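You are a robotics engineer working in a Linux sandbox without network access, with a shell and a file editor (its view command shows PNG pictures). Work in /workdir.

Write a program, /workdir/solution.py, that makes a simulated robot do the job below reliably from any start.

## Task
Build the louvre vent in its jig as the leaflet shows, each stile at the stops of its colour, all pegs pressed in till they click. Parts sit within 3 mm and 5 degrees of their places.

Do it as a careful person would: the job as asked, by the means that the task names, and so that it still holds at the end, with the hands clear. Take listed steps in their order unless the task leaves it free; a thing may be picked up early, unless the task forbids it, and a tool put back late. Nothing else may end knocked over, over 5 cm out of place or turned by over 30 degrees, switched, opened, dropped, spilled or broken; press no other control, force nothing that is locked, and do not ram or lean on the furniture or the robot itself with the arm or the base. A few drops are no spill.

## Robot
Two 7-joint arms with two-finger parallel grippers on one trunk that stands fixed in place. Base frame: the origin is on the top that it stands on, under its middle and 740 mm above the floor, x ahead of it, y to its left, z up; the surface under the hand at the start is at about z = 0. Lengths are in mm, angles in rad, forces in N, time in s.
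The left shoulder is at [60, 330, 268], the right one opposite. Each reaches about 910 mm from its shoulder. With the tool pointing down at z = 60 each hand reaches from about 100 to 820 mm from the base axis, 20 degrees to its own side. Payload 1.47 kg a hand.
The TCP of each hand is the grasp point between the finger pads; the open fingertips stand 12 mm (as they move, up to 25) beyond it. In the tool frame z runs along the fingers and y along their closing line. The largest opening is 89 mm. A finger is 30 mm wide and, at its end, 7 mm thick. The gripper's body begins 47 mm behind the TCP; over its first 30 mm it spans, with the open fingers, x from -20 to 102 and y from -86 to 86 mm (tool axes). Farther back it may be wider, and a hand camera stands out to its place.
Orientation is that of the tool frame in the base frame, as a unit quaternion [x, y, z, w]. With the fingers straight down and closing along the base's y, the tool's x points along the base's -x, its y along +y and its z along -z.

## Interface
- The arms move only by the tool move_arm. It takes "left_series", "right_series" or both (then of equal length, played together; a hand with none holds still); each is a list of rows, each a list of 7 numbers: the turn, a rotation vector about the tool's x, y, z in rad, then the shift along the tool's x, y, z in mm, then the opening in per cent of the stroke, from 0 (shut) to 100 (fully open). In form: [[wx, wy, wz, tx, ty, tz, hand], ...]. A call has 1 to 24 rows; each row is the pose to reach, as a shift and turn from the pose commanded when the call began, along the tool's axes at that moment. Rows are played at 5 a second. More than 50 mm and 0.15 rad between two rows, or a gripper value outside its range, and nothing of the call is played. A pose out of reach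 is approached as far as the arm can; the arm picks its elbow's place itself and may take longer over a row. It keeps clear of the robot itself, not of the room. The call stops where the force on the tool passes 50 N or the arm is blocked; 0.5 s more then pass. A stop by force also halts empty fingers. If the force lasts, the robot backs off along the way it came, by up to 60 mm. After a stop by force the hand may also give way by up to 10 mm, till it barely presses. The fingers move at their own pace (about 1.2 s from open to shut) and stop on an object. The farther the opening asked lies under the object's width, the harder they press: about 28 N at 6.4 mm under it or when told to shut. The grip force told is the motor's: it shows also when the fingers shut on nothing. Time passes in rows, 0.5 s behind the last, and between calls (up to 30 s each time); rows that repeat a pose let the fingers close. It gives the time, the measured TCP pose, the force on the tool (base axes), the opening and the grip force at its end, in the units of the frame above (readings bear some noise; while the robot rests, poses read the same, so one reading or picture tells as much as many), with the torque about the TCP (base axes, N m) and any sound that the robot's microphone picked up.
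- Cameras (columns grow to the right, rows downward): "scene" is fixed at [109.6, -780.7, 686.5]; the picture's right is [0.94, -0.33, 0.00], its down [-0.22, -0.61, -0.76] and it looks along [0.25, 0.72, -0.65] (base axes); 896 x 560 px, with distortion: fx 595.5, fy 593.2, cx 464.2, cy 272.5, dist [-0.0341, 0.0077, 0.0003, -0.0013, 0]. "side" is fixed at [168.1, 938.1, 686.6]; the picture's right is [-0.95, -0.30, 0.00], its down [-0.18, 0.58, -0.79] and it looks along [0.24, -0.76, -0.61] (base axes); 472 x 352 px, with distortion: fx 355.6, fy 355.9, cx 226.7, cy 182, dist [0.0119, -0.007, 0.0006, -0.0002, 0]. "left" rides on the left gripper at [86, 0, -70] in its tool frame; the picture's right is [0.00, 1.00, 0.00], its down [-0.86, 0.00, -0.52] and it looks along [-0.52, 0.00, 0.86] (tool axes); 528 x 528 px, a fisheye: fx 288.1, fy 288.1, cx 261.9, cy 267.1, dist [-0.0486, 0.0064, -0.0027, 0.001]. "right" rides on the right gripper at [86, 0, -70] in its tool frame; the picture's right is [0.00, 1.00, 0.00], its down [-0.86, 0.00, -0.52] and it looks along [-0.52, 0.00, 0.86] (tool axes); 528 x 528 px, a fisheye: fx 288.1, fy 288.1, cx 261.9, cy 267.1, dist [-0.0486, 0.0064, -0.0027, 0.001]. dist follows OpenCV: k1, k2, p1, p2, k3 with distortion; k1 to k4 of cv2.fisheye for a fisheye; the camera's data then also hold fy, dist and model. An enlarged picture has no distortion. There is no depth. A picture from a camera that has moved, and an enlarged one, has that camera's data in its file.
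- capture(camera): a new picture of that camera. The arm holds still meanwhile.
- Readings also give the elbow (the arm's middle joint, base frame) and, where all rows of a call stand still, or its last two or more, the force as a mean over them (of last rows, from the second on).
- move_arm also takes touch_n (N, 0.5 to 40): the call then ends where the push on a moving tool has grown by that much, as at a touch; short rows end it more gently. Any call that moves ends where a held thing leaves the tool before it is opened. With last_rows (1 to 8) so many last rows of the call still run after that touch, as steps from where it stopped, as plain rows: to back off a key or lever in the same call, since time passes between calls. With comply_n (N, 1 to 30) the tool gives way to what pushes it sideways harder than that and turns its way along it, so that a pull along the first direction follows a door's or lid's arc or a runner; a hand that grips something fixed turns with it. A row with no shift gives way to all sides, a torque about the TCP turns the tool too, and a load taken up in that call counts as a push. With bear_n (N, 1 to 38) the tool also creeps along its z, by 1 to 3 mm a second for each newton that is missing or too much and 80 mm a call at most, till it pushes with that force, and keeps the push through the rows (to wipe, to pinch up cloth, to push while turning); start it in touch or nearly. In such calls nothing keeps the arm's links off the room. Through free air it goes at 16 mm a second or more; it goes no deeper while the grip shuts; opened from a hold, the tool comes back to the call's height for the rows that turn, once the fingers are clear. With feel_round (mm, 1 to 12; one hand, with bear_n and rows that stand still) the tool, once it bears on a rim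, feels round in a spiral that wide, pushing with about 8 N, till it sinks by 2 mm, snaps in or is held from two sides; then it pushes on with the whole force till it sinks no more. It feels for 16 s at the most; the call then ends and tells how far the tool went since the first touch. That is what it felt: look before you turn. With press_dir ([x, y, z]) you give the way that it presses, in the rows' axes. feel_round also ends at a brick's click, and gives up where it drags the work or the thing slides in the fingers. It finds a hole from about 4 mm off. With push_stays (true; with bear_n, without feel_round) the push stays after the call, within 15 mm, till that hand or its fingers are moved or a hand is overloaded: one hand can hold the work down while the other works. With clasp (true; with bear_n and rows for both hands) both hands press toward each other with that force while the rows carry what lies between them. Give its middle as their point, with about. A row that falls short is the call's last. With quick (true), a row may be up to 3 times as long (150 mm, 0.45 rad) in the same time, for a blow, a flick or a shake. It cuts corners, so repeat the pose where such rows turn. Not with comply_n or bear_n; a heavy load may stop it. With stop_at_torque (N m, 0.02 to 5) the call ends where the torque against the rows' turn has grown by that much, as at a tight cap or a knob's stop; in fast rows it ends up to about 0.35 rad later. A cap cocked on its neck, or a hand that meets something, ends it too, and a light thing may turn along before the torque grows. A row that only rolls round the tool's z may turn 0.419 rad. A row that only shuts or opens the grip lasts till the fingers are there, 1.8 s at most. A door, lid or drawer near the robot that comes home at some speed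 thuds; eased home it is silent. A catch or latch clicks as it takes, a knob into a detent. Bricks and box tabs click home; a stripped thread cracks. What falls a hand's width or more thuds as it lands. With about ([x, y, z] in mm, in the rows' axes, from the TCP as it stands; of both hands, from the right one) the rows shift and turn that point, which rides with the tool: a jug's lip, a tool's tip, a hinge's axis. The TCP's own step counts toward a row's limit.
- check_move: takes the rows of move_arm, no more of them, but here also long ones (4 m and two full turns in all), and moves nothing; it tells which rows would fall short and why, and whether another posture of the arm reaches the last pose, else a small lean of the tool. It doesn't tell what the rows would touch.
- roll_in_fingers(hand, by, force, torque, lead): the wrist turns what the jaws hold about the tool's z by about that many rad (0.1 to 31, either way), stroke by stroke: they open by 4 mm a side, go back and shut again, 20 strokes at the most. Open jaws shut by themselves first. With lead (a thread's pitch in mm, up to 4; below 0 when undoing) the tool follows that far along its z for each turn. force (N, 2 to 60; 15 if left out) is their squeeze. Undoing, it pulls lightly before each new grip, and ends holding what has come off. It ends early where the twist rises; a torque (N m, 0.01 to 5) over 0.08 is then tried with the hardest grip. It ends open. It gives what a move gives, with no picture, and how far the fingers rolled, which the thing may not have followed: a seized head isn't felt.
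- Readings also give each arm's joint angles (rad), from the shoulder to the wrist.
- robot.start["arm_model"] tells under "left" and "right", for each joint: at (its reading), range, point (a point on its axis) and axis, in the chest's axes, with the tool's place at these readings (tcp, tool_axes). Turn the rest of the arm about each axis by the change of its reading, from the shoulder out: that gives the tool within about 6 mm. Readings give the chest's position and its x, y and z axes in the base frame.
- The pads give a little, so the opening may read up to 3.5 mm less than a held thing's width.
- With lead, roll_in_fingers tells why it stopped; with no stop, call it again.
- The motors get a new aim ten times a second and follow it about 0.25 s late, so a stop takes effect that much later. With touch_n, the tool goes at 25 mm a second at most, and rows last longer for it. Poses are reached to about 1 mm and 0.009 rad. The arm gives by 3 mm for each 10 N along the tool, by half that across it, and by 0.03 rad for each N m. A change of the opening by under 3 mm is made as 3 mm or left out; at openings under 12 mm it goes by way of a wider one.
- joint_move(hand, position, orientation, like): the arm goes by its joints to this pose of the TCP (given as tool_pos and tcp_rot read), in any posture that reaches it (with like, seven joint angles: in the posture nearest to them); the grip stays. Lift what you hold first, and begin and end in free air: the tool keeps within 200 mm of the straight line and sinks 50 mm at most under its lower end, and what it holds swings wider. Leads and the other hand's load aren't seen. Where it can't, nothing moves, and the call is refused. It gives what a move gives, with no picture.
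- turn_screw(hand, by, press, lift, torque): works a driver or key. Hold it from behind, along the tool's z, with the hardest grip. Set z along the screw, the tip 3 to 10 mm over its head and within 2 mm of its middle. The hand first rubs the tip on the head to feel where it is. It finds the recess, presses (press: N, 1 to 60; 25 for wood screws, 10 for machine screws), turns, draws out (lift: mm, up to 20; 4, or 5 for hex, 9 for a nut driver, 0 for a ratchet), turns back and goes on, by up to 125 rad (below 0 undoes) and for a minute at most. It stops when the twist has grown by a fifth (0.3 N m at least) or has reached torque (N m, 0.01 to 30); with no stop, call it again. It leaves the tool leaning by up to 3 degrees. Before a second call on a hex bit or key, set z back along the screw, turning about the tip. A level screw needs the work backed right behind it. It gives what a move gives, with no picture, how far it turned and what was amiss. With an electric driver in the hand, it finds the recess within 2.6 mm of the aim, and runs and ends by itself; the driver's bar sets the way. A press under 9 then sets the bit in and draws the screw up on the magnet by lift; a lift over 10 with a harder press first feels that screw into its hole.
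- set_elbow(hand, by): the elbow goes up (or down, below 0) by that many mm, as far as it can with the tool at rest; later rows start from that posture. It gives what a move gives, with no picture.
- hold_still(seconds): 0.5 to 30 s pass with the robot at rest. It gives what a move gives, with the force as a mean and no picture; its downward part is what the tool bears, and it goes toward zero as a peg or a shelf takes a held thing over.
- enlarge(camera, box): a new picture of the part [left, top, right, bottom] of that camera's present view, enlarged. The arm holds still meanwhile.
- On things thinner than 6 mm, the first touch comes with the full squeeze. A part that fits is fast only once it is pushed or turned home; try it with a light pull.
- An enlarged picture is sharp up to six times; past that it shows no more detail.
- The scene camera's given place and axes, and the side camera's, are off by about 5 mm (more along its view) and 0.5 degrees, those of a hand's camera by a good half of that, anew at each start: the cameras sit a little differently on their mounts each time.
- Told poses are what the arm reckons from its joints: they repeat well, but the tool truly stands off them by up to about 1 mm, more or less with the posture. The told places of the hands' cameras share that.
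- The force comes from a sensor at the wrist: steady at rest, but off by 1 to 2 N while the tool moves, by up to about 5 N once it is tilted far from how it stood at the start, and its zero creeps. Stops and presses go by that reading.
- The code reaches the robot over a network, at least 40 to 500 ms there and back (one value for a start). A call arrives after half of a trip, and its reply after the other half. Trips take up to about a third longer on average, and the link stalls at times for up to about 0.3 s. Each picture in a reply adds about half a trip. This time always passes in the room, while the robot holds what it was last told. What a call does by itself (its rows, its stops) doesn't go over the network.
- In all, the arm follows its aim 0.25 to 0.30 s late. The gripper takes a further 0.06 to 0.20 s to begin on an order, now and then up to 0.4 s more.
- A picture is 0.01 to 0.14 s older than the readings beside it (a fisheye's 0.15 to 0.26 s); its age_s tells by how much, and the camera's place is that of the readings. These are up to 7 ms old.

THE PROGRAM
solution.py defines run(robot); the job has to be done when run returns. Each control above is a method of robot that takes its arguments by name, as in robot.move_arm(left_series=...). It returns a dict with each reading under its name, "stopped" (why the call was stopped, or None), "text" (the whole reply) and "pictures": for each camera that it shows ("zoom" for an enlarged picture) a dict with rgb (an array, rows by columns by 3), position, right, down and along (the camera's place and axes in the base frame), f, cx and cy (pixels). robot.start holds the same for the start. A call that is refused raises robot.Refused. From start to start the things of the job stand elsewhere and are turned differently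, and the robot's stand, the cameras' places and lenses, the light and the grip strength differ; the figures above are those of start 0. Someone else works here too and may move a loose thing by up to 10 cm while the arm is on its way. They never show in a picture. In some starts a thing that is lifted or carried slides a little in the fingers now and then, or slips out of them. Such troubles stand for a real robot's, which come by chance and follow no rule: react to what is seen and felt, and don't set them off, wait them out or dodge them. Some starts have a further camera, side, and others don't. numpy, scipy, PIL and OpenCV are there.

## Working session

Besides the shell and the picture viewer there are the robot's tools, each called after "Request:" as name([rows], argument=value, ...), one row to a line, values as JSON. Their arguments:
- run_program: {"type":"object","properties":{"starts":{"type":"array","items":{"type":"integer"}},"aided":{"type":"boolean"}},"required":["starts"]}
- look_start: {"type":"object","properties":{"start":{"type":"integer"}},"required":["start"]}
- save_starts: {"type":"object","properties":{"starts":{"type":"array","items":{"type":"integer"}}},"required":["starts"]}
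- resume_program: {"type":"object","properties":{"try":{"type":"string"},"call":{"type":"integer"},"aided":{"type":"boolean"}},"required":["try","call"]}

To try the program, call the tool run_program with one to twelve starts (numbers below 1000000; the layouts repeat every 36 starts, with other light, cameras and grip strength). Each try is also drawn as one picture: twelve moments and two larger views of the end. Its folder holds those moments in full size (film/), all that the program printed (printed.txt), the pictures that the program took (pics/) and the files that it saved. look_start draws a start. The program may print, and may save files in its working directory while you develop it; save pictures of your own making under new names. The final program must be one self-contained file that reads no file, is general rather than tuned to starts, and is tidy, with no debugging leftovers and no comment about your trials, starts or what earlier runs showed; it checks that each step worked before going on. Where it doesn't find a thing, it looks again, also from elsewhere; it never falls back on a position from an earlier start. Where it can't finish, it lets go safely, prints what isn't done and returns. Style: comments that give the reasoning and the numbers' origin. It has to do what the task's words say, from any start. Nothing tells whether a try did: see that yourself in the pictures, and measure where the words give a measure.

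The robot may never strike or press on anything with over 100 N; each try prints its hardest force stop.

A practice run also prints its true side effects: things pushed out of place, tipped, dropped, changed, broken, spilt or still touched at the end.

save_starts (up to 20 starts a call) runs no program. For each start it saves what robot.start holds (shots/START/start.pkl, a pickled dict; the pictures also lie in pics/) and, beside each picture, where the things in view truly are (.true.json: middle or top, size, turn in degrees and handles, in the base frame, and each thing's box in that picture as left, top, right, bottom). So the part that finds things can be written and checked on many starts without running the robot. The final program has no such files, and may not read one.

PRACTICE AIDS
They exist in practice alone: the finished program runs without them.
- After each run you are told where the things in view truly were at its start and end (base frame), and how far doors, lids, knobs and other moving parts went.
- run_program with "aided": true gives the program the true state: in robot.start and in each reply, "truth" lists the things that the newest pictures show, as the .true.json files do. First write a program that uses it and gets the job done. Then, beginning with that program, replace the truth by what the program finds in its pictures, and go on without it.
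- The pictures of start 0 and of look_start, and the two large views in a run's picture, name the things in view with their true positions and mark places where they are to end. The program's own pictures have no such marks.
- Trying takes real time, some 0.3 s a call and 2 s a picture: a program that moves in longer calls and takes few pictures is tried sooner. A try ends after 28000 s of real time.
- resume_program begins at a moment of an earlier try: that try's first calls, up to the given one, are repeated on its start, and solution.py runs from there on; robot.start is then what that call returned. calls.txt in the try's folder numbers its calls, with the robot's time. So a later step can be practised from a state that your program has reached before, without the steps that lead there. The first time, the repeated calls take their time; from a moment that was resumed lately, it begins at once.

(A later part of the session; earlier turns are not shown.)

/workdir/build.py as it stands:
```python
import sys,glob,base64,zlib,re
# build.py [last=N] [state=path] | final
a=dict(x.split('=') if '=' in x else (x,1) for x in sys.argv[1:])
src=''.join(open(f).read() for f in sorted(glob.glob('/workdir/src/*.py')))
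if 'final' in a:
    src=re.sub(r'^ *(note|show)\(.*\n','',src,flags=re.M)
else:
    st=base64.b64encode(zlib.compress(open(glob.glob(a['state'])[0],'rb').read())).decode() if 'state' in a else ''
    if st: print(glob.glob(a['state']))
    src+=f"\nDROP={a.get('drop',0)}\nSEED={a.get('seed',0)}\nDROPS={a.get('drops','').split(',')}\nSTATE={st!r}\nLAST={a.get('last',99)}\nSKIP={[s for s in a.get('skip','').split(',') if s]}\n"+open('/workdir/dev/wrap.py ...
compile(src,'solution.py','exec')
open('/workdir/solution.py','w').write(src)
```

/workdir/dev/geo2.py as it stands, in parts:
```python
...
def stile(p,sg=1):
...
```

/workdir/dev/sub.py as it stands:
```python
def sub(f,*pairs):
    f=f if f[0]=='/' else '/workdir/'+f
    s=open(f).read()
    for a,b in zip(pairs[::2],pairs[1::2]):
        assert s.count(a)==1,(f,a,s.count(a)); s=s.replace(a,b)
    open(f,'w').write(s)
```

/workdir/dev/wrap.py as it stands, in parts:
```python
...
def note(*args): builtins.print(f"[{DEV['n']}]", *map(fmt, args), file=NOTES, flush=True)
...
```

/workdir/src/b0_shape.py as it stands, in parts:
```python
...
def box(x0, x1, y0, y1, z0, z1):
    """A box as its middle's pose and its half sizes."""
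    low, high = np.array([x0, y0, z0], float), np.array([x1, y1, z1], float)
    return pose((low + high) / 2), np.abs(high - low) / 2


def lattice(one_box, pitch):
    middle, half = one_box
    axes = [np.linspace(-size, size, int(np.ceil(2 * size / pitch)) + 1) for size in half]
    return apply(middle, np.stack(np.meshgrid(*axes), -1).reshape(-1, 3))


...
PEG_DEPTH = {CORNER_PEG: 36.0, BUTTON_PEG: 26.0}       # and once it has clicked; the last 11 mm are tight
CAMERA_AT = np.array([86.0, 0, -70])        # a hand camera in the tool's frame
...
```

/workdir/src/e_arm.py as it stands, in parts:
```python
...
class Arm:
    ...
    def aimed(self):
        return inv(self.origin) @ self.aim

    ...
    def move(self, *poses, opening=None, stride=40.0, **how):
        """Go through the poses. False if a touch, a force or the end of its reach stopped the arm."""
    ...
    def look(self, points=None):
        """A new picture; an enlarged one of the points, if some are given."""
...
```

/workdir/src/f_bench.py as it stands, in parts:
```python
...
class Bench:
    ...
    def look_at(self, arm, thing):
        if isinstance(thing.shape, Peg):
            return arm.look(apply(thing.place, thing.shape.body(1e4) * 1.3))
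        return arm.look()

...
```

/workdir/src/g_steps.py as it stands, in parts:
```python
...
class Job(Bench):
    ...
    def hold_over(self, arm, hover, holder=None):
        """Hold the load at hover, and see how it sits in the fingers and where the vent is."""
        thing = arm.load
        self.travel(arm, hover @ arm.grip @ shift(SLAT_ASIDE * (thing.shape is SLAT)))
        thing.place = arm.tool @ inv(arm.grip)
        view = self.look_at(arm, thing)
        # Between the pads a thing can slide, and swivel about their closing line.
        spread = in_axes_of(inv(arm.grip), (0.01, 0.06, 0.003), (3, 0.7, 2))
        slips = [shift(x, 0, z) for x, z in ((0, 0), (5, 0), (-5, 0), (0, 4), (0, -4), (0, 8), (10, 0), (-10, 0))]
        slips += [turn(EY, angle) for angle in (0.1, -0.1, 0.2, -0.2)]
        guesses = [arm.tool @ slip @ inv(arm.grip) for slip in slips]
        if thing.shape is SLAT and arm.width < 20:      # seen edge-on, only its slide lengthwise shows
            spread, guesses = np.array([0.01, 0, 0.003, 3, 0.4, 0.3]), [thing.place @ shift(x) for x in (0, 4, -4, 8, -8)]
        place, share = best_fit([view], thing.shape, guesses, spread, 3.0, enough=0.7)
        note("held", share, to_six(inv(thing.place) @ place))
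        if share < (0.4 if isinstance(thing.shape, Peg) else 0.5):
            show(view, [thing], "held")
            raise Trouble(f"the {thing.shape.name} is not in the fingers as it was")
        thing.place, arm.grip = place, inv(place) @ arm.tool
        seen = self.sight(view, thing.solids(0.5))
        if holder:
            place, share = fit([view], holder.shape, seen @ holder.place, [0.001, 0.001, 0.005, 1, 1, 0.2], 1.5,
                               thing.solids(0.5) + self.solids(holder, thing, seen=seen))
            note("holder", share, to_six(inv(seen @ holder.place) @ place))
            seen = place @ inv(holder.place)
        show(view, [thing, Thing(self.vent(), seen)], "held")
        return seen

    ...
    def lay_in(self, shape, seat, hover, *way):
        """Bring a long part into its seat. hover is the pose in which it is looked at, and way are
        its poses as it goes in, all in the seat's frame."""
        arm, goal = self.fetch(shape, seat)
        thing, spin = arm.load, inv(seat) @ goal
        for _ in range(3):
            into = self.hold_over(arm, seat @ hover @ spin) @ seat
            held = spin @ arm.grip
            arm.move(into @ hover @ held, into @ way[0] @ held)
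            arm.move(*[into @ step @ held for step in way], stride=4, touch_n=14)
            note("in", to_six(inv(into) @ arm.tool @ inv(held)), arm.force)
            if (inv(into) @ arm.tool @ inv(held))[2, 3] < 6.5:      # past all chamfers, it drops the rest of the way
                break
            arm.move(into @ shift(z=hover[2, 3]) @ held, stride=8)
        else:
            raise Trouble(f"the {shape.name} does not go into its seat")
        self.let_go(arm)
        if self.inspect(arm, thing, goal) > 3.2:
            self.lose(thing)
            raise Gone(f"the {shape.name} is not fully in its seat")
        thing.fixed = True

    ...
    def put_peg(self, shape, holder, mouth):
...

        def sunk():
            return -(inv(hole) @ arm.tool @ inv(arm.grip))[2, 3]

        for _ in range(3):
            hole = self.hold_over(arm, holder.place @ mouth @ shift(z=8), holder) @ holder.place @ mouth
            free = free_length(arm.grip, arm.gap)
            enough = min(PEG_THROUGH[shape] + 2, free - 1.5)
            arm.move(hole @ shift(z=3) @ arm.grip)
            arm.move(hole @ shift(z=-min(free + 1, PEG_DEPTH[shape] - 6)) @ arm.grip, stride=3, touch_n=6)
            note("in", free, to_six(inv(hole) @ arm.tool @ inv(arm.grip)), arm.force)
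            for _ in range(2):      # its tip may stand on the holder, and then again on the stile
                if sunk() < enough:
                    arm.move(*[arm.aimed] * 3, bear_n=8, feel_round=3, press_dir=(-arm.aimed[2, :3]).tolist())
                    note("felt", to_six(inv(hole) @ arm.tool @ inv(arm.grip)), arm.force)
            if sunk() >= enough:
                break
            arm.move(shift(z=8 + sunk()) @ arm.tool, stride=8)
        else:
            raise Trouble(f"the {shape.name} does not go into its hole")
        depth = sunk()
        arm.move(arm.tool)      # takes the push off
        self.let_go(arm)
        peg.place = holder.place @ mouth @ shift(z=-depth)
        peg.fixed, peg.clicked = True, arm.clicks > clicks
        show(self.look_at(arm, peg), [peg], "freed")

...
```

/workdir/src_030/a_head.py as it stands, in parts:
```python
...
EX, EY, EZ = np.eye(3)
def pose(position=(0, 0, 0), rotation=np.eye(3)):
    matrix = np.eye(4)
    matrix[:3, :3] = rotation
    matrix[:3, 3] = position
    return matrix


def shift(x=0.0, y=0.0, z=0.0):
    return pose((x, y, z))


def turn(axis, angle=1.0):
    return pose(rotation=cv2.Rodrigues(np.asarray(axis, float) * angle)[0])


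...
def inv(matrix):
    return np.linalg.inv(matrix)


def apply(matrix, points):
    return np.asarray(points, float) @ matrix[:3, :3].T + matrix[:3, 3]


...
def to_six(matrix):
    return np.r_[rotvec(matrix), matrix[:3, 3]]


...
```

```bash
cd /workdir; python3 - <<'EOF'
import sys; sys.path.insert(0,'/workdir/dev')
from sub import sub
sub('src/g_steps.py',
'''            arm.move(hole @ shift(z=3) @ arm.grip)
            arm.move(hole @ shift(z=-min(free + 1, PEG_DEPTH[shape] - 6)) @ arm.grip, stride=3, touch_n=6)
            note("in", free, to_six(inv(hole) @ arm.tool @ inv(arm.grip)), arm.force)
            for _ in range(2):      # its tip may stand on the holder, and then again on the stile
                if sunk() < enough:
                    arm.move(*[arm.aimed] * 3, bear_n=8, feel_round=3, press_dir=(-arm.aimed[2, :3]).tolist())
                    note("felt", to_six(inv(hole) @ arm.tool @ inv(arm.grip)), arm.force)
            if sunk() >= enough:
''','''            arm.move(hole @ shift(z=3) @ arm.grip)
            dab(hole)
            # Its tip may stand on the holder, and then again on the stile. Rubbed over them, it
            # would swivel in the fingers and drag a bead along, so it is lifted between tries.
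            # These lie a tip's bevel apart, first along the line of sight, where the camera errs most.
            sightline = np.arctan2(*apply(arm.grip, CAMERA_AT)[1::-1])
            for level, rounds in ((5, 8), (enough, 6)):
                centre = hole
                for far, sixths in ((1.8, 0), (1.8, 3), (1.8, 1), (1.8, 4), (1.8, 2), (1.8, 5), (3.6, 0), (3.6, 3))[:rounds]:
                    if level - 10 < sunk() < level:
                        arm.move(shift(z=2.5) @ arm.tool)
                        hole = centre @ pose(apply(turn(EZ, sightline + sixths * np.pi / 3), far * EX))
                        arm.move(hole @ shift(z=-sunk()) @ arm.grip)
                        dab(hole)
            if sunk() >= enough:
''',
'''        for _ in range(3):
            hole = self.hold_over(arm, holder.place @ mouth''','''        def dab(spot):
            arm.move(spot @ shift(z=-min(free + 1, PEG_DEPTH[shape] - 6)) @ arm.grip, stride=3, touch_n=6)
            note("in", free, to_six(inv(hole) @ arm.tool @ inv(arm.grip)), arm.force)

        for _ in range(3):
            hole = self.hold_over(arm, holder.place @ mouth''',
'''        view = self.look_at(arm, thing)
        # Between the pads''','''        # A peg is seen enlarged, together with the wood round its hole.
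        view = arm.look(apply(thing.place, lattice(box(-14, 14, -14, 14, -10, thing.shape.length + 6), 1e4)) if holder else None)
        # Between the pads''')
EOF
grep -n "50 N\|passed" runs/030_start42/log.txt | cut -c1-330; grep -F '!!' runs/030_start41/notes.txt | cut -c1-140;  awk -F'[][]' '$2>=850' runs/030_start42/notes.txt | grep "=====\| in \|felt\|touch\|press\|eased\|!!" | cut -c1-120 | tail -22; grep -n "CAMERA_AT =" src/*.py
```

```text
626:626 move_arm left {'left_series': 10, 'bear_n': 22, 'comply_n': 1} 7.8s 936.4 [ 274.9 -101.5   94.2] [ 0.2 -0.7  0.3] 0.0 [ 0.58  0.27  0.54  2.17 -0.2   0.75  0.21] stopped in row 7 (left hand): the force on the tool passed its limit at 50 N (the readings are from after the stop); the commanded pose is now the measured one 
627:627 move_arm left {'left_series': 1} 3.6s 937.3 [ 275.4 -102.2  121.8] [ 0.7 -1.1 -0.3] 0.0 [ 0.56  0.22  0.56  2.14 -0.15  0.83  0.17] None {'hardest press of base, trunk or arm so far': '614 N', 'stops so far': '7, the hardest at 50 N'}
629:629 move_arm left {'left_series': 6} 1.6s 939.7 [263.8 121.9 189.6] [ 0.3 -1.2 -0.3] 0.0 [ 0.43 -0.62  0.34  2.67  0.22  1.08  0.2 ] None {'hardest press of base, trunk or arm so far': '614 N', 'stops so far': '7, the hardest at 50 N'}
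630:630 move_arm left {'left_series': 4} 1.3s 941.2 [255.5 270.3 232.3] [ 0.6 -1.3  0.1] 0.0 [ 0.18 -1.02  0.08  2.77  0.07  1.39  0.25] None {'hardest press of base, trunk or arm so far': '614 N', 'stops so far': '7, the hardest at 50 N'}
631:631 move_arm left {'left_series': 3} 1.3s 942.7 [249.7 383.4 265.3] [ 0.2 -1.2 -0.3] 0.0 [-0.07 -1.05 -0.13  2.69 -0.12  1.5   0.23] None {'hardest press of base, trunk or arm so far': '614 N', 'stops so far': '7, the hardest at 50 N'}
632:632 move_arm left {'left_series': 3} 1.3s 944.1 [243.7 495.3 298.4] [ 0.3 -1.2 -0.6] 0.0 [-0.25 -0.88 -0.32  2.49 -0.24  1.5   0.24] None {'hardest press of base, trunk or arm so far': '614 N', 'stops so far': '7, the hardest at 50 N'}
633:633 set_elbow left {'hand': 'left', 'by': 250} 0.9s 945.2 [244.6 495.3 298.5] [ 0.4 -1.  -0.3] 0.0 [-0.35 -0.85 -0.26  2.5  -0.2   1.48  0.18] None {'left hand out of reach, approached as far as the arm can': 'row 1', 'hardest press of base, trunk or arm so far': '614 N', 'stops so far': '7, the hardest at 50 N'}
634:634 move_arm left {'left_series': 3} 1.2s 946.7 [238.3 608.3 331.7] [ 0.3 -1.3 -0.5] 0.0 [-0.44 -0.57 -0.41  2.21 -0.22  1.45  0.23] None {'hardest press of base, trunk or arm so far': '614 N', 'stops so far': '7, the hardest at 50 N'}
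638:638 move_arm right {'right_series': 5} 2.1s 949.7 [ 310.5 -440.2  260.1] [-0.4 -0.1 -0.3] 0.0 [-0.2  -0.73 -0.17  2.55 -0.11  1.31  0.19] None {'hardest press of base, trunk or arm so far': '614 N', 'stops so far': '7, the hardest at 50 N'}
639:639 move_arm right {'right_series': 4} 1.4s 951.2 [ 367.4 -304.1  203.4] [-0.5 -0.1 -0.2] 0.0 [ 0.06 -0.53  0.02  2.6   0.02  1.08  0.14] None {'hardest press of base, trunk or arm so far': '614 N', 'stops so far': '7, the hardest at 50 N'}
640:640 move_arm right {'right_series': 4} 1.4s 952.9 [ 426.3 -168.9  146.7] [-0.1 -0.2 -0.3] 0.0 [ 0.23 -0.12  0.18  2.42  0.04  0.84  0.06] None {'hardest press of base, trunk or arm so far': '614 N', 'stops so far': '7, the hardest at 50 N'}
641:641 move_arm right {'right_series': 3} 1.0s 954.1 [ 455.1 -102.2  118.2] [-0.6  0.  -0.3] 0.0 [ 0.29  0.12  0.24  2.25 -0.02  0.79  0.01] None {'hardest press of base, trunk or arm so far': '614 N', 'stops so far': '7, the hardest at 50 N'}
642:642 move_arm right {'right_series': 6, 'touch_n': 3} 3.0s 955.8 [ 455.7 -102.   104.6] [-0.6 -0.1 -0.1] 0.0 [ 0.29  0.14  0.23  2.26 -0.03  0.75  0.02] stopped in row 5 (right hand): the force on the tool changed by as much as was asked; the commanded pose now lies on the row's line, as far along as the tool got {'hardest pr
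643:643 move_arm right {'right_series': 10, 'bear_n': 22, 'comply_n': 1} 10.8s 958.5 [ 456.3 -100.    93. ] [-1.7  0.2 20.8] 0.0 [ 0.29  0.16  0.23  2.27 -0.04  0.7   0.03] None {'left_mean force': [0.33, -1.41, -0.33], 'right_mean force': [-2.95, -0.38, 15.27], 'heard': 'snap', 'hardest press of base, trunk or arm so far': '614
644:644 move_arm right {'right_series': 1} 4.3s 960.2 [ 450.5 -104.1  112.7] [-0.7 -0.1 -0.2] 0.0 [ 0.29  0.12  0.24  2.25 -0.02  0.79  0.01] None {'hardest press of base, trunk or arm so far': '614 N', 'stops so far': '7, the hardest at 50 N'}
648:648 move_arm right {'right_series': 8} 2.0s 963.6 [310.9  80.1 139.4] [-0.6  0.  -0.1] 0.0 [ 0.54  0.17  0.5   2.13 -0.1   0.87 -0.25] None {'hardest press of base, trunk or arm so far': '614 N', 'stops so far': '7, the hardest at 50 N'}
649:649 move_arm right {'right_series': 4} 1.3s 965.1 [272.9 132.5 119. ] [-0.7 -0.1 -0.1] 0.0 [ 0.63  0.31  0.54  2.03 -0.2   0.86 -0.29] None {'hardest press of base, trunk or arm so far': '614 N', 'stops so far': '7, the hardest at 50 N'}
650:650 move_arm right {'right_series': 6, 'touch_n': 3} 3.8s 966.8 [273.7 132.7 104.2] [-1.  -0.1  0.2] 0.0 [ 0.64  0.34  0.53  2.04 -0.22  0.83 -0.28] stopped in row 5 (right hand): the force on the tool changed by as much as was asked; the commanded pose now lies on the row's line, as far along as the tool got {'hardest press
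651:651 move_arm right {'right_series': 10, 'bear_n': 22, 'comply_n': 1} 14.0s 969.5 [272.3 134.1  93.8] [-2.2 -2.2 19.6] 0.0 [ 0.64  0.35  0.52  2.06 -0.24  0.78 -0.26] None {'left_mean force': [0.31, -1.52, -0.31], 'right_mean force': [-2.25, -1.67, 15.57], 'heard': 'snap', 'hardest press of base, trunk or arm so far': '614 N'
652:652 move_arm right {'right_series': 1} 3.5s 970.6 [270.9 127.9 115.1] [-0.8 -0.2 -0.1] 0.0 [ 0.63  0.31  0.54  2.04 -0.2   0.86 -0.28] None {'hardest press of base, trunk or arm so far': '614 N', 'stops so far': '7, the hardest at 50 N'}
654:654 move_arm right {'right_series': 7} 2.0s 973.0 [ 262.1 -106.4  183.8] [-0.4  0.2 -0.3] 0.0 [ 0.46 -0.56  0.36  2.65  0.22  1.05 -0.11] None {'hardest press of base, trunk or arm so far': '614 N', 'stops so far': '7, the hardest at 50 N'}
655:655 move_arm right {'right_series': 5} 1.4s 974.7 [ 252.6 -272.3  232.8] [-0.8 -0.1 -0.1] 0.0 [ 0.17 -1.04  0.09  2.78  0.07  1.4   0.04] None {'hardest press of base, trunk or arm so far': '614 N', 'stops so far': '7, the hardest at 50 N'}
656:656 move_arm right {'right_series': 3} 1.1s 976.0 [ 249.2 -373.7  262.6] [-0.7  0.  -0.3] 0.0 [-0.07 -1.06 -0.1   2.7  -0.09  1.5   0.07] None {'hardest press of base, trunk or arm so far': '614 N', 'stops so far': '7, the hardest at 50 N'}
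657:657 move_arm right {'right_series': 3} 1.1s 977.3 [ 245.3 -473.8  292.2] [-0.4  0.2  0.2] 0.0 [-0.26 -0.91 -0.26  2.54 -0.21  1.5   0.12] None {'hardest press of base, trunk or arm so far': '614 N', 'stops so far': '7, the hardest at 50 N'}
658:658 move_arm right {'right_series': 4} 1.4s 978.9 [ 239.4 -607.8  331.1] [-0.8  0.1 -0.3] 0.0 [-0.41 -0.58 -0.44  2.21 -0.24  1.46  0.24] None {'hardest press of base, trunk or arm so far': '614 N', 'stops so far': '7, the hardest at 50 N'}
662:662 move_arm left {'left_series': 5} 1.5s 981.2 [312.  449.3 260.9] [ 0.4 -1.3 -0.3] 0.0 [-0.26 -0.71 -0.14  2.55 -0.1   1.29  0.33] None {'hardest press of base, trunk or arm so far': '614 N', 'stops so far': '7, the hardest at 50 N'}
663:663 move_arm left {'left_series': 4} 1.9s 983.4 [369.6 323.7 204.7] [ 0.1 -1.  -0.2] 0.0 [-0.04 -0.54  0.06  2.6   0.03  1.07  0.39] None {'hardest press of base, trunk or arm so far': '614 N', 'stops so far': '7, the hardest at 50 N'}
664:664 move_arm left {'left_series': 5} 1.7s 985.2 [441.7 165.1 133.3] [ 0.6 -1.3 -1. ] 0.0 [ 0.13 -0.04  0.28  2.38  0.01  0.81  0.47] None {'hardest press of base, trunk or arm so far': '614 N', 'stops so far': '7, the hardest at 50 N'}
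665:665 move_arm left {'left_series': 2} 1.1s 986.3 [456.3 133.7 120. ] [ 0.3 -1.4 -0.3] 0.0 [ 0.16  0.07  0.3   2.3  -0.03  0.78  0.48] None {'hardest press of base, trunk or arm so far': '614 N', 'stops so far': '7, the hardest at 50 N'}
666:666 move_arm left {'left_series': 6, 'touch_n': 3} 3.7s 988.0 [456.4 134.3 105.1] [ 0.5 -1.3  0.4] 0.0 [ 0.16  0.1   0.3   2.31 -0.05  0.74  0.49] stopped in row 5 (left hand): the force on the tool changed by as much as was asked; the commanded pose now lies on the row's line, as far along as the tool got {'hardest press of
667:667 move_arm left {'left_series': 10, 'bear_n': 22, 'comply_n': 1} 12.2s 990.7 [456.  133.6  93.6] [-0.1 -1.1 15.3] 0.0 [ 0.16  0.12  0.3   2.33 -0.05  0.69  0.49] None {'left_mean force': [-2.04, -0.53, 14.93], 'right_mean force': [-0.79, -0.08, -0.35], 'heard': 'snap', 'hardest press of base, trunk or arm so far': '614 N',
668:668 move_arm left {'left_series': 1} 3.7s 992.3 [452.1 134.4 115.8] [ 0.4 -1.4 -0.3] 0.0 [ 0.16  0.07  0.3   2.3  -0.02  0.79  0.48] None {'hardest press of base, trunk or arm so far': '614 N', 'stops so far': '7, the hardest at 50 N'}
672:672 move_arm left {'left_series': 6} 2.3s 995.9 [357.2 307.2 141.7] [ 0.5 -1.2 -0.3] 46.5 [ 0.02 -0.47  0.07  2.75  0.03  0.87  0.05] None {'hardest press of base, trunk or arm so far': '614 N', 'stops so far': '7, the hardest at 50 N'}
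673:673 move_arm left {'left_series': 7} 1.7s 998.0 [296.9 410.1  97.5] [ 0.4 -1.4 -0.2] 46.5 [-0.18 -0.58 -0.18  2.97 -0.14  0.76 -0.23] None {'hardest press of base, trunk or arm so far': '614 N', 'stops so far': '7, the hardest at 50 N'}
675:675 move_arm left {'left_series': 4, 'touch_n': 6} 3.4s 1002.0 [297.4 410.3  26.4] [ 0.4 -1.5 -0.2] 46.5 [-0.16 -0.25 -0.21  3.02 -0.14  0.37 -0.24] None {'hardest press of base, trunk or arm so far': '614 N', 'stops so far': '7, the hardest at 50 N'}
677:677 move_arm left {'left_series': 1} 1.4s 1003.6 [297.4 410.3  26.5] [ 0.2 -1.5  0. ] 32.0 [-0.17 -0.25 -0.21  3.02 -0.14  0.37 -0.24] None {'left_mean force': [0.25, -1.46, -0.03], 'right_mean force': [-0.69, -0.03, -0.31], 'hardest press of base, trunk or arm so far': '614 N', 'stops so far': '7, the hardest at 50 N'}
678:678 move_arm left {'left_series': 3} 1.5s 1004.9 [296.9 410.   62.2] [ 0.5 -1.4 -0.8] 32.0 [-0.18 -0.44 -0.19  3.   -0.15  0.57 -0.23] None {'hardest press of base, trunk or arm so far': '614 N', 'stops so far': '7, the hardest at 50 N'}
680:680 move_arm left {'left_series': 6} 3.3s 1008.6 [291.  297.4 139.9] [ 0.5 -1.5 -0.8] 32.0 [ 0.15 -0.79 -0.01  2.95 -0.01  0.98 -0.3 ] None {'hardest press of base, trunk or arm so far': '614 N', 'stops so far': '7, the hardest at 50 N'}
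681:681 move_arm left {'left_series': 4} 1.9s 1010.0 [283.8 184.  140.8] [ 0.5 -1.5 -0.9] 32.0 [ 0.45 -0.62  0.14  2.85  0.1   0.91 -0.4 ] None {'hardest press of base, trunk or arm so far': '614 N', 'stops so far': '7, the hardest at 50 N'}
682:682 move_arm left {'left_series': 5} 1.9s 1011.7 [275.8  44.2 140.5] [ 0.5 -1.5 -0.7] 32.0 [ 0.65 -0.25  0.27  2.56  0.08  0.83 -0.6 ] None {'hardest press of base, trunk or arm so far': '614 N', 'stops so far': '7, the hardest at 50 N'}
683:683 move_arm left {'left_series': 4} 1.8s 1013.2 [274.3  16.4  88. ] [ 0.1 -1.3 -0.6] 32.0 [ 0.67 -0.05  0.31  2.55  0.02  0.65 -0.61] None {'hardest press of base, trunk or arm so far': '614 N', 'stops so far': '7, the hardest at 50 N'}
685:685 move_arm left {'left_series': 2} 1.5s 1014.9 [275.2  15.4  83.6] [ 0.2 -1.1 -0.8] 32.0 [ 0.67 -0.04  0.31  2.55  0.01  0.63 -0.61] None {'hardest press of base, trunk or arm so far': '614 N', 'stops so far': '7, the hardest at 50 N'}
686:686 move_arm left {'left_series': 3, 'touch_n': 14} 2.9s 1016.2 [275.1  15.2  78.6] [ 0.5 -1.   1.4] 32.0 [ 0.66 -0.02  0.31  2.55  0.01  0.61 -0.61] None {'hardest press of base, trunk or arm so far': '614 N', 'stops so far': '7, the hardest at 50 N'}
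687:687 move_arm left {'left_series': 1} 4.1s 1017.5 [274.7  15.8  77.1] [ 0.2 -1.2 -0.2] 38.9 [ 0.66 -0.02  0.31  2.56  0.    0.61 -0.61] None {'left_mean force': [0.27, -1.28, 0.74], 'right_mean force': [-0.6, -0.05, -0.18], 'hardest press of base, trunk or arm so far': '614 N', 'stops so far': '7, the hardest at 50 N'}
688:688 move_arm left {'left_series': 3} 1.0s 1018.7 [274.8  15.8 101.9] [ 0.3 -1.2 -0.2] 38.9 [ 0.67 -0.09  0.31  2.54  0.04  0.69 -0.63] None {'hardest press of base, trunk or arm so far': '614 N', 'stops so far': '7, the hardest at 50 N'}
690:690 move_arm left {'left_series': 3} 1.1s 1020.2 [275.2  15.9 137. ] [ 0.4 -1.2 -0.3] 88.8 [ 0.67 -0.17  0.3   2.5   0.07  0.81 -0.65] None {'hardest press of base, trunk or arm so far': '614 N', 'stops so far': '7, the hardest at 50 N'}
695:695 move_arm left {'left_series': 5} 1.4s 1023.4 [377.9 176.3 126.8] [ 0.3 -1.7 -0.4] 46.0 [ 0.39 -0.24  0.07  2.61  0.01  0.77 -0.59] None {'hardest press of base, trunk or arm so far': '614 N', 'stops so far': '7, the hardest at 50 N'}
696:696 move_arm left {'left_series': 5} 1.8s 1025.9 [482.1 335.3 117.2] [ 0.2 -1.3 -0.5] 46.0 [ 0.14  0.01 -0.14  2.38 -0.03  0.74 -0.48] None {'hardest press of base, trunk or arm so far': '614 N', 'stops so far': '7, the hardest at 50 N'}
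697:697 move_arm left {'left_series': 5} 1.5s 1027.6 [544.  432.1  96.4] [ 0.1 -1.4 -0.3] 46.0 [ 0.02  0.26 -0.23  2.13  0.06  0.75 -0.43] None {'hardest press of base, trunk or arm so far': '614 N', 'stops so far': '7, the hardest at 50 N'}
699:699 move_arm left {'left_series': 4, 'touch_n': 6} 2.9s 1031.5 [544.  432.5  27. ] [ 0.5 -1.4 -0.2] 46.0 [-0.01  0.41 -0.2   2.16  0.12  0.57 -0.47] None {'hardest press of base, trunk or arm so far': '614 N', 'stops so far': '7, the hardest at 50 N'}
701:701 move_arm left {'left_series': 1} 2.5s 1034.1 [544.4 433.1  26.5] [-0.7 -1.8  2.5] 32.0 [-0.01  0.41 -0.2   2.15  0.12  0.57 -0.47] None {'left_mean force': [0.42, -1.41, 0.22], 'right_mean force': [-0.64, -0.08, -0.26], 'hardest press of base, trunk or arm so far': '614 N', 'stops so far': '7, the hardest at 50 N'}
702:702 move_arm left {'left_series': 3} 1.6s 1035.4 [544.3 433.4  61.7] [ 0.4 -1.4 -0.6] 32.0 [ 0.    0.33 -0.21  2.15  0.09  0.66 -0.45] None {'hardest press of base, trunk or arm so far': '614 N', 'stops so far': '7, the hardest at 50 N'}
704:704 move_arm left {'left_series': 9} 3.1s 1038.5 [492.6 189.6 140.4] [ 0.1 -1.2 -0.7] 32.0 [ 0.27  0.06  0.05  2.24 -0.01  0.84 -0.67] None {'hardest press of base, trunk or arm so far': '614 N', 'stops so far': '7, the hardest at 50 N'}
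705:705 move_arm left {'left_series': 8} 2.8s 1040.8 [456.8  16.3  88.4] [ 0.4 -1.3 -0.6] 32.0 [ 0.5   0.31  0.18  2.08 -0.08  0.75 -0.84] None {'hardest press of base, trunk or arm so far': '614 N', 'stops so far': '7, the hardest at 50 N'}
707:707 move_arm left {'left_series': 2} 1.8s 1042.5 [456.   17.2  84. ] [ 0.2 -1.2 -0.6] 32.0 [ 0.49  0.31  0.18  2.1  -0.09  0.72 -0.84] None {'hardest press of base, trunk or arm so far': '614 N', 'stops so far': '7, the hardest at 50 N'}
708:708 move_arm left {'left_series': 3, 'touch_n': 14} 2.8s 1043.8 [456.2  15.9  78.7] [ 0.5 -1.5  0.2] 32.0 [ 0.5   0.32  0.18  2.1  -0.09  0.71 -0.83] None {'hardest press of base, trunk or arm so far': '614 N', 'stops so far': '7, the hardest at 50 N'}
709:709 move_arm left {'left_series': 1} 3.7s 1044.9 [456.3  16.2  77.6] [ 0.4 -1.3 -0.2] 38.9 [ 0.49  0.33  0.18  2.1  -0.08  0.71 -0.84] None {'left_mean force': [0.41, -1.45, 0.13], 'right_mean force': [-0.62, -0.05, -0.3], 'hardest press of base, trunk or arm so far': '614 N', 'stops so far': '7, the hardest at 50 N'}
710:710 move_arm left {'left_series': 3} 1.2s 1046.2 [455.9  16.3 102.6] [ 0.6 -1.2 -0.2] 38.9 [ 0.48  0.28  0.19  2.09 -0.07  0.77 -0.85] None {'hardest press of base, trunk or arm so far': '614 N', 'stops so far': '7, the hardest at 50 N'}
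< truncated lines 59-139 >
...1.4s 1267.6 [605.6 259.9  28.3] [-0.7 -2.7 -1.3] 15.6 [ 0.09  0.61 -0.25  1.98  1.36  1.   -2.43] None {'left_mean force': [-0.69, -2.62, -1.53], 'right_mean force': [-0.49, -0.39, -0.52], 'hardest press of base, trunk or arm so far': '614 N', 'stops so far': '7, the hardest at 50 N'}
846:846 move_arm left {'left_series': 3} 1.6s 1268.9 [606.1 259.8  63.3] [-0.5 -2.8 -1.6] 15.6 [ 0.1   0.53 -0.26  2.    1.31  1.01 -2.35] None {'hardest press of base, trunk or arm so far': '614 N', 'stops so far': '7, the hardest at 50 N'}
848:848 move_arm left {'left_series': 10} 4.2s 1272.8 [303.3 214.5  98.6] [-0.9 -1.8 -1. ] 15.6 [ 0.26 -0.42 -0.1   2.89  0.56  0.81 -0.92] None {'hardest press of base, trunk or arm so far': '614 N', 'stops so far': '7, the hardest at 50 N'}
849:849 move_arm left {'left_series': 6} 4.1s 1275.5 [233.  101.3 118.1] [-0.5 -1.6 -0.4] 15.6 [ 0.4  -0.37  0.28  2.74  0.57  0.99 -0.06] None {'hardest press of base, trunk or arm so far': '614 N', 'stops so far': '7, the hardest at 50 N'}
850:850 move_arm left {'left_series': 4} 2.2s 1277.0 [238.7 -12.3 133.3] [-0.4 -1.4 -0.4] 15.6 [0.45 0.04 0.43 2.31 0.44 1.09 0.47] None {'hardest press of base, trunk or arm so far': '614 N', 'stops so far': '7, the hardest at 50 N'}
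851:851 move_arm left {'left_series': 4} 7.5s 1279.2 [292.  -37.9 119.8] [-1.  -1.4 -0.3] 15.6 [0.46 0.33 0.39 1.99 0.29 1.24 0.69] None {'hardest press of base, trunk or arm so far': '614 N', 'stops so far': '7, the hardest at 50 N'}
853:853 move_arm left {'left_series': 1} 6.7s 1280.7 [293.2 -38.9 115.9] [-0.9 -1.4  0. ] 15.6 [0.45 0.33 0.39 2.   0.3  1.22 0.68] None {'hardest press of base, trunk or arm so far': '614 N', 'stops so far': '7, the hardest at 50 N'}
854:854 move_arm left {'left_series': 8, 'touch_n': 6} 15.5s 1283.2 [292.9 -39.8 100. ] [-0.6 -1.   0.7] 15.6 [0.46 0.36 0.39 2.01 0.29 1.18 0.67] stopped in row 8 (left hand): the force on the tool changed by as much as was asked; the commanded pose now lies on the row's line, as far along as the tool got {'hardest press of bas
855:855 move_arm left {'left_series': 3, 'bear_n': 8, 'feel_round': 3, 'press_dir': [0.5182438813056599, -0.015190740950606098, 0.8550979598143225]} 105.1s 1295.5 [288.2 -41.5  93.5] [-0.1 -1.1  0.8] 16.1 [0.48 0.39 0.39 2.   0.27 1.18 0.67] stopped in row 3 (left hand): it sank and bears again, or is held from two sides; the co
856:856 move_arm left {'left_series': 1} 7.5s 1296.3 [288.2 -41.4  93.5] [-0.3 -1.3  0.4] 16.1 [0.48 0.39 0.39 2.   0.27 1.18 0.67] None {'hardest press of base, trunk or arm so far': '614 N', 'stops so far': '7, the hardest at 50 N'}
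857:857 move_arm left {'left_series': 1} 8.8s 1297.4 [288.2 -41.4  93.6] [-0.3 -1.4  0.4] 22.8 [0.48 0.39 0.39 2.   0.27 1.18 0.67] None {'left_mean force': [-0.3, -1.33, 0.45], 'right_mean force': [-0.38, -0.29, -0.47], 'hardest press of base, trunk or arm so far': '614 N', 'stops so far': '7, the hardest at 50 N'}
858:858 move_arm left {'left_series': 3} 5.2s 1298.7 [301.5 -41.8 115.1] [-0.5 -0.9  0. ] 22.8 [0.46 0.38 0.38 1.94 0.26 1.25 0.67] None {'hardest press of base, trunk or arm so far': '614 N', 'stops so far': '7, the hardest at 50 N'}
861:861 move_arm left {'left_series': 7} 2.2s 1302.4 [402.  181.5 198.1] [-0.1 -1.4  0.2] 22.8 [ 0.2  -0.03  0.14  2.13  0.1   1.36  0.67] None {'hardest press of base, trunk or arm so far': '614 N', 'stops so far': '7, the hardest at 50 N'}
862:862 move_arm left {'left_series': 6} 2.3s 1305.1 [361.3 378.1 261.1] [ 0.4 -1.2  0. ] 22.8 [-0.03 -0.44 -0.09  2.34 -0.06  1.41  0.57] None {'hardest press of base, trunk or arm so far': '614 N', 'stops so far': '7, the hardest at 50 N'}
863:863 move_arm left {'left_series': 4} 1.3s 1306.6 [291.2 509.5 301. ] [ 0.5 -1.1  0.2] 22.8 [-0.22 -0.62 -0.3   2.35 -0.21  1.47  0.42] None {'hardest press of base, trunk or arm so far': '614 N', 'stops so far': '7, the hardest at 50 N'}
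864:864 move_arm left {'left_series': 3} 1.3s 1307.9 [238.7 607.9 329.2] [ 0.7 -1.6 -0.3] 22.8 [-0.33 -0.6  -0.5   2.21 -0.27  1.47  0.28] None {'hardest press of base, trunk or arm so far': '614 N', 'stops so far': '7, the hardest at 50 N'}
865:865 set_elbow left {'hand': 'left', 'by': 250} 1.0s 1309.0 [239.  607.4 329. ] [ 0.9 -1.4  0. ] 22.8 [-0.43 -0.57 -0.42  2.22 -0.22  1.45  0.23] None {'left hand out of reach, approached as far as the arm can': 'row 1', 'hardest press of base, trunk or arm so far': '614 N', 'stops so far': '7, the hardest at 50 N'}
869:869 move_arm right {'right_series': 5} 1.6s 1311.4 [ 302.9 -440.2  269.9] [-0.3 -0.3 -0.5] 0.0 [-0.2  -0.76 -0.16  2.55 -0.13  1.35  0.25] None {'hardest press of base, trunk or arm so far': '614 N', 'stops so far': '7, the hardest at 50 N'}
870:870 move_arm right {'right_series': 4} 1.9s 1313.7 [ 352.7 -307.6  221.5] [-0.2 -0.3 -0.3] 0.0 [ 0.04 -0.62  0.04  2.61  0.02  1.15  0.25] None {'hardest press of base, trunk or arm so far': '614 N', 'stops so far': '7, the hardest at 50 N'}
871:871 move_arm right {'right_series': 4} 1.2s 1315.2 [ 403.4 -172.7  172.1] [-0.4 -0.4 -0.3] 0.0 [ 0.21 -0.24  0.21  2.46  0.06  0.92  0.21] None {'hardest press of base, trunk or arm so far': '614 N', 'stops so far': '7, the hardest at 50 N'}
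872:872 move_arm right {'right_series': 5} 1.5s 1316.9 [454.2 -39.7 123.7] [-0.1 -0.4 -0.6] 0.0 [ 0.32  0.21  0.32  2.12 -0.09  0.83  0.16] None {'hardest press of base, trunk or arm so far': '614 N', 'stops so far': '7, the hardest at 50 N'}
873:873 move_arm right {'right_series': 6, 'touch_n': 3} 4.8s 1318.6 [454.8 -40.3 110.5] [-0.3 -0.2 -0.6] 0.0 [ 0.33  0.23  0.32  2.13 -0.1   0.8   0.17] stopped in row 5 (right hand): the force on the tool changed by as much as was asked; the commanded pose now lies on the row's line, as far along as the tool got {'hardest pres
874:874 move_arm right {'right_series': 10, 'bear_n': 22, 'comply_n': 1} 23.3s 1321.3 [457.1 -39.5  99.9] [-2.1 -1.3 21.9] 0.0 [ 0.33  0.26  0.31  2.13 -0.11  0.76  0.18] None {'left_mean force': [0.84, -1.47, -0.03], 'right_mean force': [-1.71, -1.84, 15.61], 'heard': 'snap', 'hardest press of base, trunk or arm so far': '614 N
875:875 move_arm right {'right_series': 1} 7.4s 1323.0 [451.  -41.7 120.1] [-0.3 -0.2 -0.4] 0.0 [ 0.32  0.21  0.32  2.11 -0.09  0.85  0.17] None {'hardest press of base, trunk or arm so far': '614 N', 'stops so far': '7, the hardest at 50 N'}
877:877 move_arm right {'right_series': 7} 2.0s 1325.4 [ 363.1 -275.5  206.1] [ 0.  -0.3 -0.5] 0.0 [ 0.08 -0.54  0.09  2.6   0.05  1.09  0.24] None {'hardest press of base, trunk or arm so far': '614 N', 'stops so far': '7, the hardest at 50 N'}
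878:878 move_arm right {'right_series': 4} 1.4s 1326.9 [ 313.8 -408.5  256.1] [-0.2 -0.2 -0.7] 0.0 [-0.16 -0.75 -0.11  2.58 -0.08  1.31  0.24] None {'hardest press of base, trunk or arm so far': '614 N', 'stops so far': '7, the hardest at 50 N'}
879:879 move_arm right {'right_series': 4} 1.7s 1328.5 [ 263.6 -541.4  306.5] [-0.2 -0.1 -0.5] 0.0 [-0.37 -0.68 -0.31  2.38 -0.2   1.43  0.23] None {'hardest press of base, trunk or arm so far': '614 N', 'stops so far': '7, the hardest at 50 N'}
880:880 move_arm right {'right_series': 2} 1.1s 1329.7 [ 238.9 -607.   330.3] [-0.5 -0.3 -0.5] 0.0 [-0.44 -0.56 -0.41  2.21 -0.22  1.46  0.23] None {'hardest press of base, trunk or arm so far': '614 N', 'stops so far': '7, the hardest at 50 N'}
884:884 move_arm left {'left_series': 5} 2.2s 1332.7 [306.4 439.8 265.8] [ 0.5 -1.3 -0.3] 0.0 [-0.29 -0.74 -0.1   2.56 -0.07  1.32  0.5 ] None {'hardest press of base, trunk or arm so far': '614 N', 'stops so far': '7, the hardest at 50 N'}
885:885 move_arm left {'left_series': 4} 2.7s 1334.2 [361.  304.9 215.3] [ 0.7 -1.4 -0.1] 0.0 [-0.11 -0.59  0.17  2.6   0.1   1.12  0.73] None {'hardest press of base, trunk or arm so far': '614 N', 'stops so far': '7, the hardest at 50 N'}
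886:886 move_arm left {'left_series': 4} 1.4s 1335.7 [415.8 169.8 165. ] [ 0.6 -1.6 -0.3] 0.0 [-0.01 -0.2   0.42  2.42  0.1   0.9   0.96] None {'hardest press of base, trunk or arm so far': '614 N', 'stops so far': '7, the hardest at 50 N'}
887:887 move_arm left {'left_series': 4} 1.8s 1337.2 [455.9  69.1 127.8] [ 0.4 -1.6  0.1] 0.0 [ 0.07  0.17  0.52  2.17 -0.11  0.83  1.19] None {'hardest press of base, trunk or arm so far': '614 N', 'stops so far': '7, the hardest at 50 N'}
888:888 move_arm left {'left_series': 6, 'touch_n': 3} 5.1s 1339.2 [456.3  69.7 106.9] [ 0.3 -1.5 -0.2] 0.0 [ 0.09  0.21  0.51  2.19 -0.14  0.77  1.22] stopped in row 6 (left hand): the force on the tool changed by as much as was asked; the commanded pose now lies on the row's line, as far along as the tool got {'hardest press o
889:889 move_arm left {'left_series': 10, 'bear_n': 22, 'comply_n': 1} 24.0s 1341.9 [456.9  68.3 100.6] [ 0.4 -1.2 21. ] 0.0 [ 0.09  0.22  0.5   2.2  -0.15  0.75  1.22] None {'left_mean force': [-1.53, -0.49, 16.99], 'right_mean force': [-0.23, -0.22, -0.43], 'heard': 'snap', 'hardest press of base, trunk or arm so far': '614 N'
890:890 move_arm left {'left_series': 1} 7.6s 1342.9 [452.5  72.2 122.5] [ 0.4 -1.5 -0.3] 0.0 [ 0.08  0.18  0.51  2.17 -0.11  0.84  1.19] None {'hardest press of base, trunk or arm so far': '614 N', 'stops so far': '7, the hardest at 50 N'}
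894:894 move_arm left {'left_series': 21} 4.1s 1348.7 [275.2  70.  126.9] [ 0.6 -1.5 -0.2] 0.0 [ 0.4  -0.33  0.49  2.66  0.21  0.79 -0.85] None {'hardest press of base, trunk or arm so far': '614 N', 'stops so far': '7, the hardest at 50 N'}
895:895 move_arm left {'left_series': 6, 'touch_n': 3} 5.4s 1350.5 [276.   69.9 111.2] [ 0.5 -1.4  0.7] 0.0 [ 0.4  -0.28  0.5   2.67  0.2   0.73 -0.85] stopped in row 5 (left hand): the force on the tool changed by as much as was asked; the commanded pose now lies on the row's line, as far along as the tool got {'hardest press o
896:896 move_arm left {'left_series': 10, 'bear_n': 22, 'comply_n': 1} 22.1s 1353.2 [276.   70.5 104.3] [-1.5 -0.7 21.7] 0.0 [ 0.4  -0.27  0.5   2.68  0.2   0.7  -0.85] None {'left_mean force': [-1.27, 0.59, 17.26], 'right_mean force': [-0.18, -0.15, -0.51], 'hardest press of base, trunk or arm so far': '614 N', 'stops so far': 
897:897 move_arm left {'left_series': 10, 'bear_n': 38, 'comply_n': 1} 20.7s 1355.8 [274.8  71.5 100. ] [-0.8 -1.6 38. ] 0.0 [ 0.4  -0.27  0.5   2.7   0.21  0.67 -0.86] None {'left_mean force': [-0.93, 0.58, 34.69], 'right_mean force': [-0.14, -0.15, -0.51], 'heard': 'snap', 'hardest press of base, trunk or arm so far': '614 N',
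898:898 move_arm left {'left_series': 2} 7.0s 1357.7 [269.   76.5 120.4] [ 0.7 -1.4 -0.2] 0.0 [ 0.41 -0.32  0.48  2.67  0.21  0.8  -0.86] None {'hardest press of base, trunk or arm so far': '614 N', 'stops so far': '7, the hardest at 50 N'}
902:902 move_arm left {'left_series': 8} 2.1s 1360.7 [275.  -37.7 127.5] [ 0.5 -1.6 -0.1] 0.0 [ 0.48  0.    0.56  2.35 -0.01  0.79 -1.05] None {'hardest press of base, trunk or arm so far': '614 N', 'stops so far': '7, the hardest at 50 N'}
903:903 move_arm left {'left_series': 6, 'touch_n': 3} 4.4s 1362.4 [275.1 -37.7 111.3] [ 0.7 -1.5 -0.1] 0.0 [ 0.48  0.04  0.56  2.37 -0.04  0.74 -1.03] stopped in row 5 (left hand): the force on the tool changed by as much as was asked; the commanded pose now lies on the row's line, as far along as the tool got {'hardest press o
904:904 move_arm left {'left_series': 10, 'bear_n': 22, 'comply_n': 1} 13.4s 1365.1 [277.8 -37.2 100.5] [ 0.3  0.5 20.2] 0.0 [ 0.48  0.07  0.56  2.38 -0.07  0.7  -1.02] None {'left_mean force': [0.82, 0.92, 15.48], 'right_mean force': [-0.15, -0.15, -0.54], 'heard': 'snap', 'hardest press of base, trunk or arm so far': '614 N', 
905:905 move_arm left {'left_series': 1} 3.8s 1366.0 [271.7 -34.5 123.7] [ 0.4 -1.3 -0.3] 0.0 [ 0.48 -0.    0.56  2.37 -0.    0.79 -1.06] None {'hardest press of base, trunk or arm so far': '614 N', 'stops so far': '7, the hardest at 50 N'}
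907:907 move_arm left {'left_series': 8} 1.9s 1368.5 [260.8 163.2 187.9] [ 0.8 -1.7 -0.4] 0.0 [ 0.34 -0.76  0.33  2.76  0.25  1.13 -0.67] None {'hardest press of base, trunk or arm so far': '614 N', 'stops so far': '7, the hardest at 50 N'}
908:908 move_arm left {'left_series': 5} 1.7s 1370.2 [255.4 286.6 228.1] [ 0.4 -1.4 -0.1] 0.0 [ 0.03 -1.04  0.14  2.79  0.12  1.4  -0.47] None {'hardest press of base, trunk or arm so far': '614 N', 'stops so far': '7, the hardest at 50 N'}
909:909 move_arm left {'left_series': 4} 1.4s 1371.7 [250.3 384.9 259. ] [ 0.7 -1.6 -0.2] 0.0 [-0.24 -1.04 -0.02  2.71 -0.02  1.48 -0.33] None {'hardest press of base, trunk or arm so far': '614 N', 'stops so far': '7, the hardest at 50 N'}
910:910 move_arm left {'left_series': 5} 1.7s 1373.5 [245.  484.1 290.9] [ 0.7 -1.4 -0.3] 0.0 [-0.47 -0.86 -0.15  2.54 -0.11  1.46 -0.16] None {'hardest press of base, trunk or arm so far': '614 N', 'stops so far': '7, the hardest at 50 N'}
911:911 move_arm left {'left_series': 5} 1.5s 1375.2 [238.9 607.5 330.9] [ 0.7 -1.6  0.1] 0.0 [-0.67 -0.53 -0.25  2.22 -0.13  1.44  0.14] None {'hardest press of base, trunk or arm so far': '614 N', 'stops so far': '7, the hardest at 50 N'}
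[205] !! slat 1: the slat is not fully in its grooves
[250] !! slat 1: the slat had to be turned over
[378] !! slat 3: the slat is not fully in its grooves
[421] !! slat 3: the slat had to be turned over
[459] !! slat 3: the slat is not fully in its grooves
[577] !! slat 4: the slat is not fully in its grooves
[611] !! slat 4: the slat is not fully in its grooves
[646] !! slat 4: the slat did not come between the fingers
[680] !! slat 4: the slat had to be turned over
[722] !! slat 4: the slat is not fully in its grooves
[757] !! slat 4: the slat did not come between the fingers
[834] !! slat 4: the slat does not go into its grooves
[835] !! Traceback (most recent call last): /   File "solution.py", line 2335, in run /     (job.attempt(name, step) if hasattr(job, 'attemp
[845] !! end 9 slat 4 3732s cpu 1277s
[854] in 17.36 <[-0.3  0.1 -0.1] [  0.2   0.2 -12.7]> [-0.6 -1.   0.7]
[855] felt <[-1.  -0.  -2.6] [  4.9   0.6 -19.1]> [-0.1 -1.1  0.8]
[859] ===== 27 button peg 2356s
[873] touch <[-0.   0.1 -0.2] [ -0.8   0.5 -11. ]> [-0.3 -0.2 -0.6]
[874] press <[-0.   0.5 -0.2] [ 1.6  1.  -0.4]> [-2.1 -1.3 21.9] 1
[875] ===== 28 button peg 2408s
[888] touch <[-0.3 -0.  -0.1] [ 0.  -0.3 -5.9]> [ 0.3 -1.5 -0.2]
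[889] press <[-0.6  0.2  0.2] [-0.2  1.2  0.4]> [ 0.4 -1.2 21. ] 1
[890] ===== 29 button peg 2460s
[895] touch <[-0.   0.2 -0.2] [ 0.4 -0.6 -9.6]> [ 0.5 -1.4  0.7]
[896] press <[-0.2  0.1 -0. ] [-0.2 -0.6 -2.7]> [-1.5 -0.7 21.7] 0
[897] press <[ 0.1  0.7 -0. ] [-1.2  0.6  1.6]> [-0.8 -1.6 38. ] 1
[898] ===== 30 button peg 2521s
[903] touch <[-0.1 -0.3  0. ] [-0.2 -0.3 -9.5]> [ 0.7 -1.5 -0.1]
[904] press <[ 0.4 -0.2  0.1] [-2.  -2.4  1.3]> [ 0.3  0.5 20.2] 1
[905] ===== ALL DONE
[911] !! end 30 button peg 2555s cpu 227s
src/b0_shape.py:315:CAMERA_AT = np.array([86.0, 0, -70])        # a hand camera in the tool's frame
```

```bash
cd /workdir; python3 build.py state='runs/030_start45/state23*'
```

```text
['runs/030_start45/state23_675.pkl']
```

Request:
resume_program(try="030_start45", call=675, aided=true)

```text
start 45: the program ran to its end; ended at 1258 s after 236 calls; force stops 0; side effects: none; picture: runs/031_start45/film.png
truly, at the start (base frame, mm): red-marked stile middle [361.0, -179.0, 20.0], turned 0.0 degrees; lapped rail middle [318.0, -307.0, 20.0], turned -97.0 degrees; cover bead middle [361.0, 396.0, 6.0], turned 2.0 degrees; blue-marked stile middle [341.0, -238.0, 20.0], turned -4.0 degrees; lapped rail middle [428.0, -425.0, 20.0], turned -127.0 degrees; cover bead middle [245.0, 468.0, 6.0], turned -10.0 degrees; louvre slat middle [353.0, 327.0, 30.0], turned 73.0 degrees; louvre slat middle [351.0, 297.0, 30.0], turned 73.0 degrees; louvre slat middle [350.0, 267.0, 30.0], turned 73.0 degrees; louvre slat middle [348.0, 237.0, 30.0], turned 73.0 degrees; louvre slat middle [347.0, 207.0, 30.0], turned 73.0 degrees; corner peg middle [472.0, 336.0, 35.0], turned -89.0 degrees; button peg middle [542.0, 389.0, 6.0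], turned 31.0 degrees; corner peg middle [472.0, 302.0, 35.0], turned -89.0 degrees; button peg middle [697.0, 229.0, 6.0], turned 59.0 degrees; corner peg middle [473.0, 268.0, 35.0], turned -89.0 degrees
truly, at the end (base frame, mm): red-marked stile middle [274.0, 15.0, 32.0], turned -90.0 degrees; lapped rail middle [364.0, -102.0, 32.0], turned -90.0 degrees; cover bead middle [274.0, 15.0, 58.0], turned -90.0 degrees; blue-marked stile middle [456.0, 16.0, 32.0], turned -90.0 degrees; lapped rail middle [365.0, 132.0, 32.0], turned -90.0 degrees; cover bead middle [456.0, 15.0, 58.0], turned -91.0 degrees; louvre slat middle [364.0, -57.0, 33.0], turned 90.0 degrees; louvre slat middle [364.0, -21.0, 33.0], turned 90.0 degrees; louvre slat middle [365.0, 15.0, 33.0], turned 90.0 degrees; louvre slat middle [365.0, 51.0, 33.0], turned 90.0 degrees; louvre slat middle [365.0, 87.0, 33.0], turned 90.0 degrees; corner peg middle [273.0, 132.0, 43.0], turned -149.0 degrees; button peg middle [455.0, -39.0, 67.0], turned -138.0 degrees; corner peg middle [456.0, 133.0, 43.0], turned -120.0 degrees; button peg middle [717.0, 229.0, 7.0], turned 96.0 degrees; corner peg middle [273.0, -102.0, 43.0], turned 176.0 degrees
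[735] button peg: the left hand fell short of its aim
[880] button peg: the button peg had to be drawn into the open
[895] button peg: the button peg was not gripped
[900] button peg: no hand can bring the button peg to its place
[907] button peg: no hand can bring the button peg to its place
[907] button peg: no hand can bring the button peg to its place
[909] button peg: no hand can bring the button peg to its place
[909] button peg: no hand can bring the button peg to its place
[911] button peg: no hand can bring the button peg to its place
[911] Traceback (most recent call last):
  File "solution.py", line 2423, in run
    (job.attempt(name, step) if hasattr(job, 'attempt') else step())
     ~~~~~~~~~~~^^^^^^^^^^^^
  File "solution.py", line 2249, in attempt
    raise Stuck("it failed eight times")
<run_path>.Stuck: it failed eight times

[911] end 26 button peg 652s cpu 116s
```

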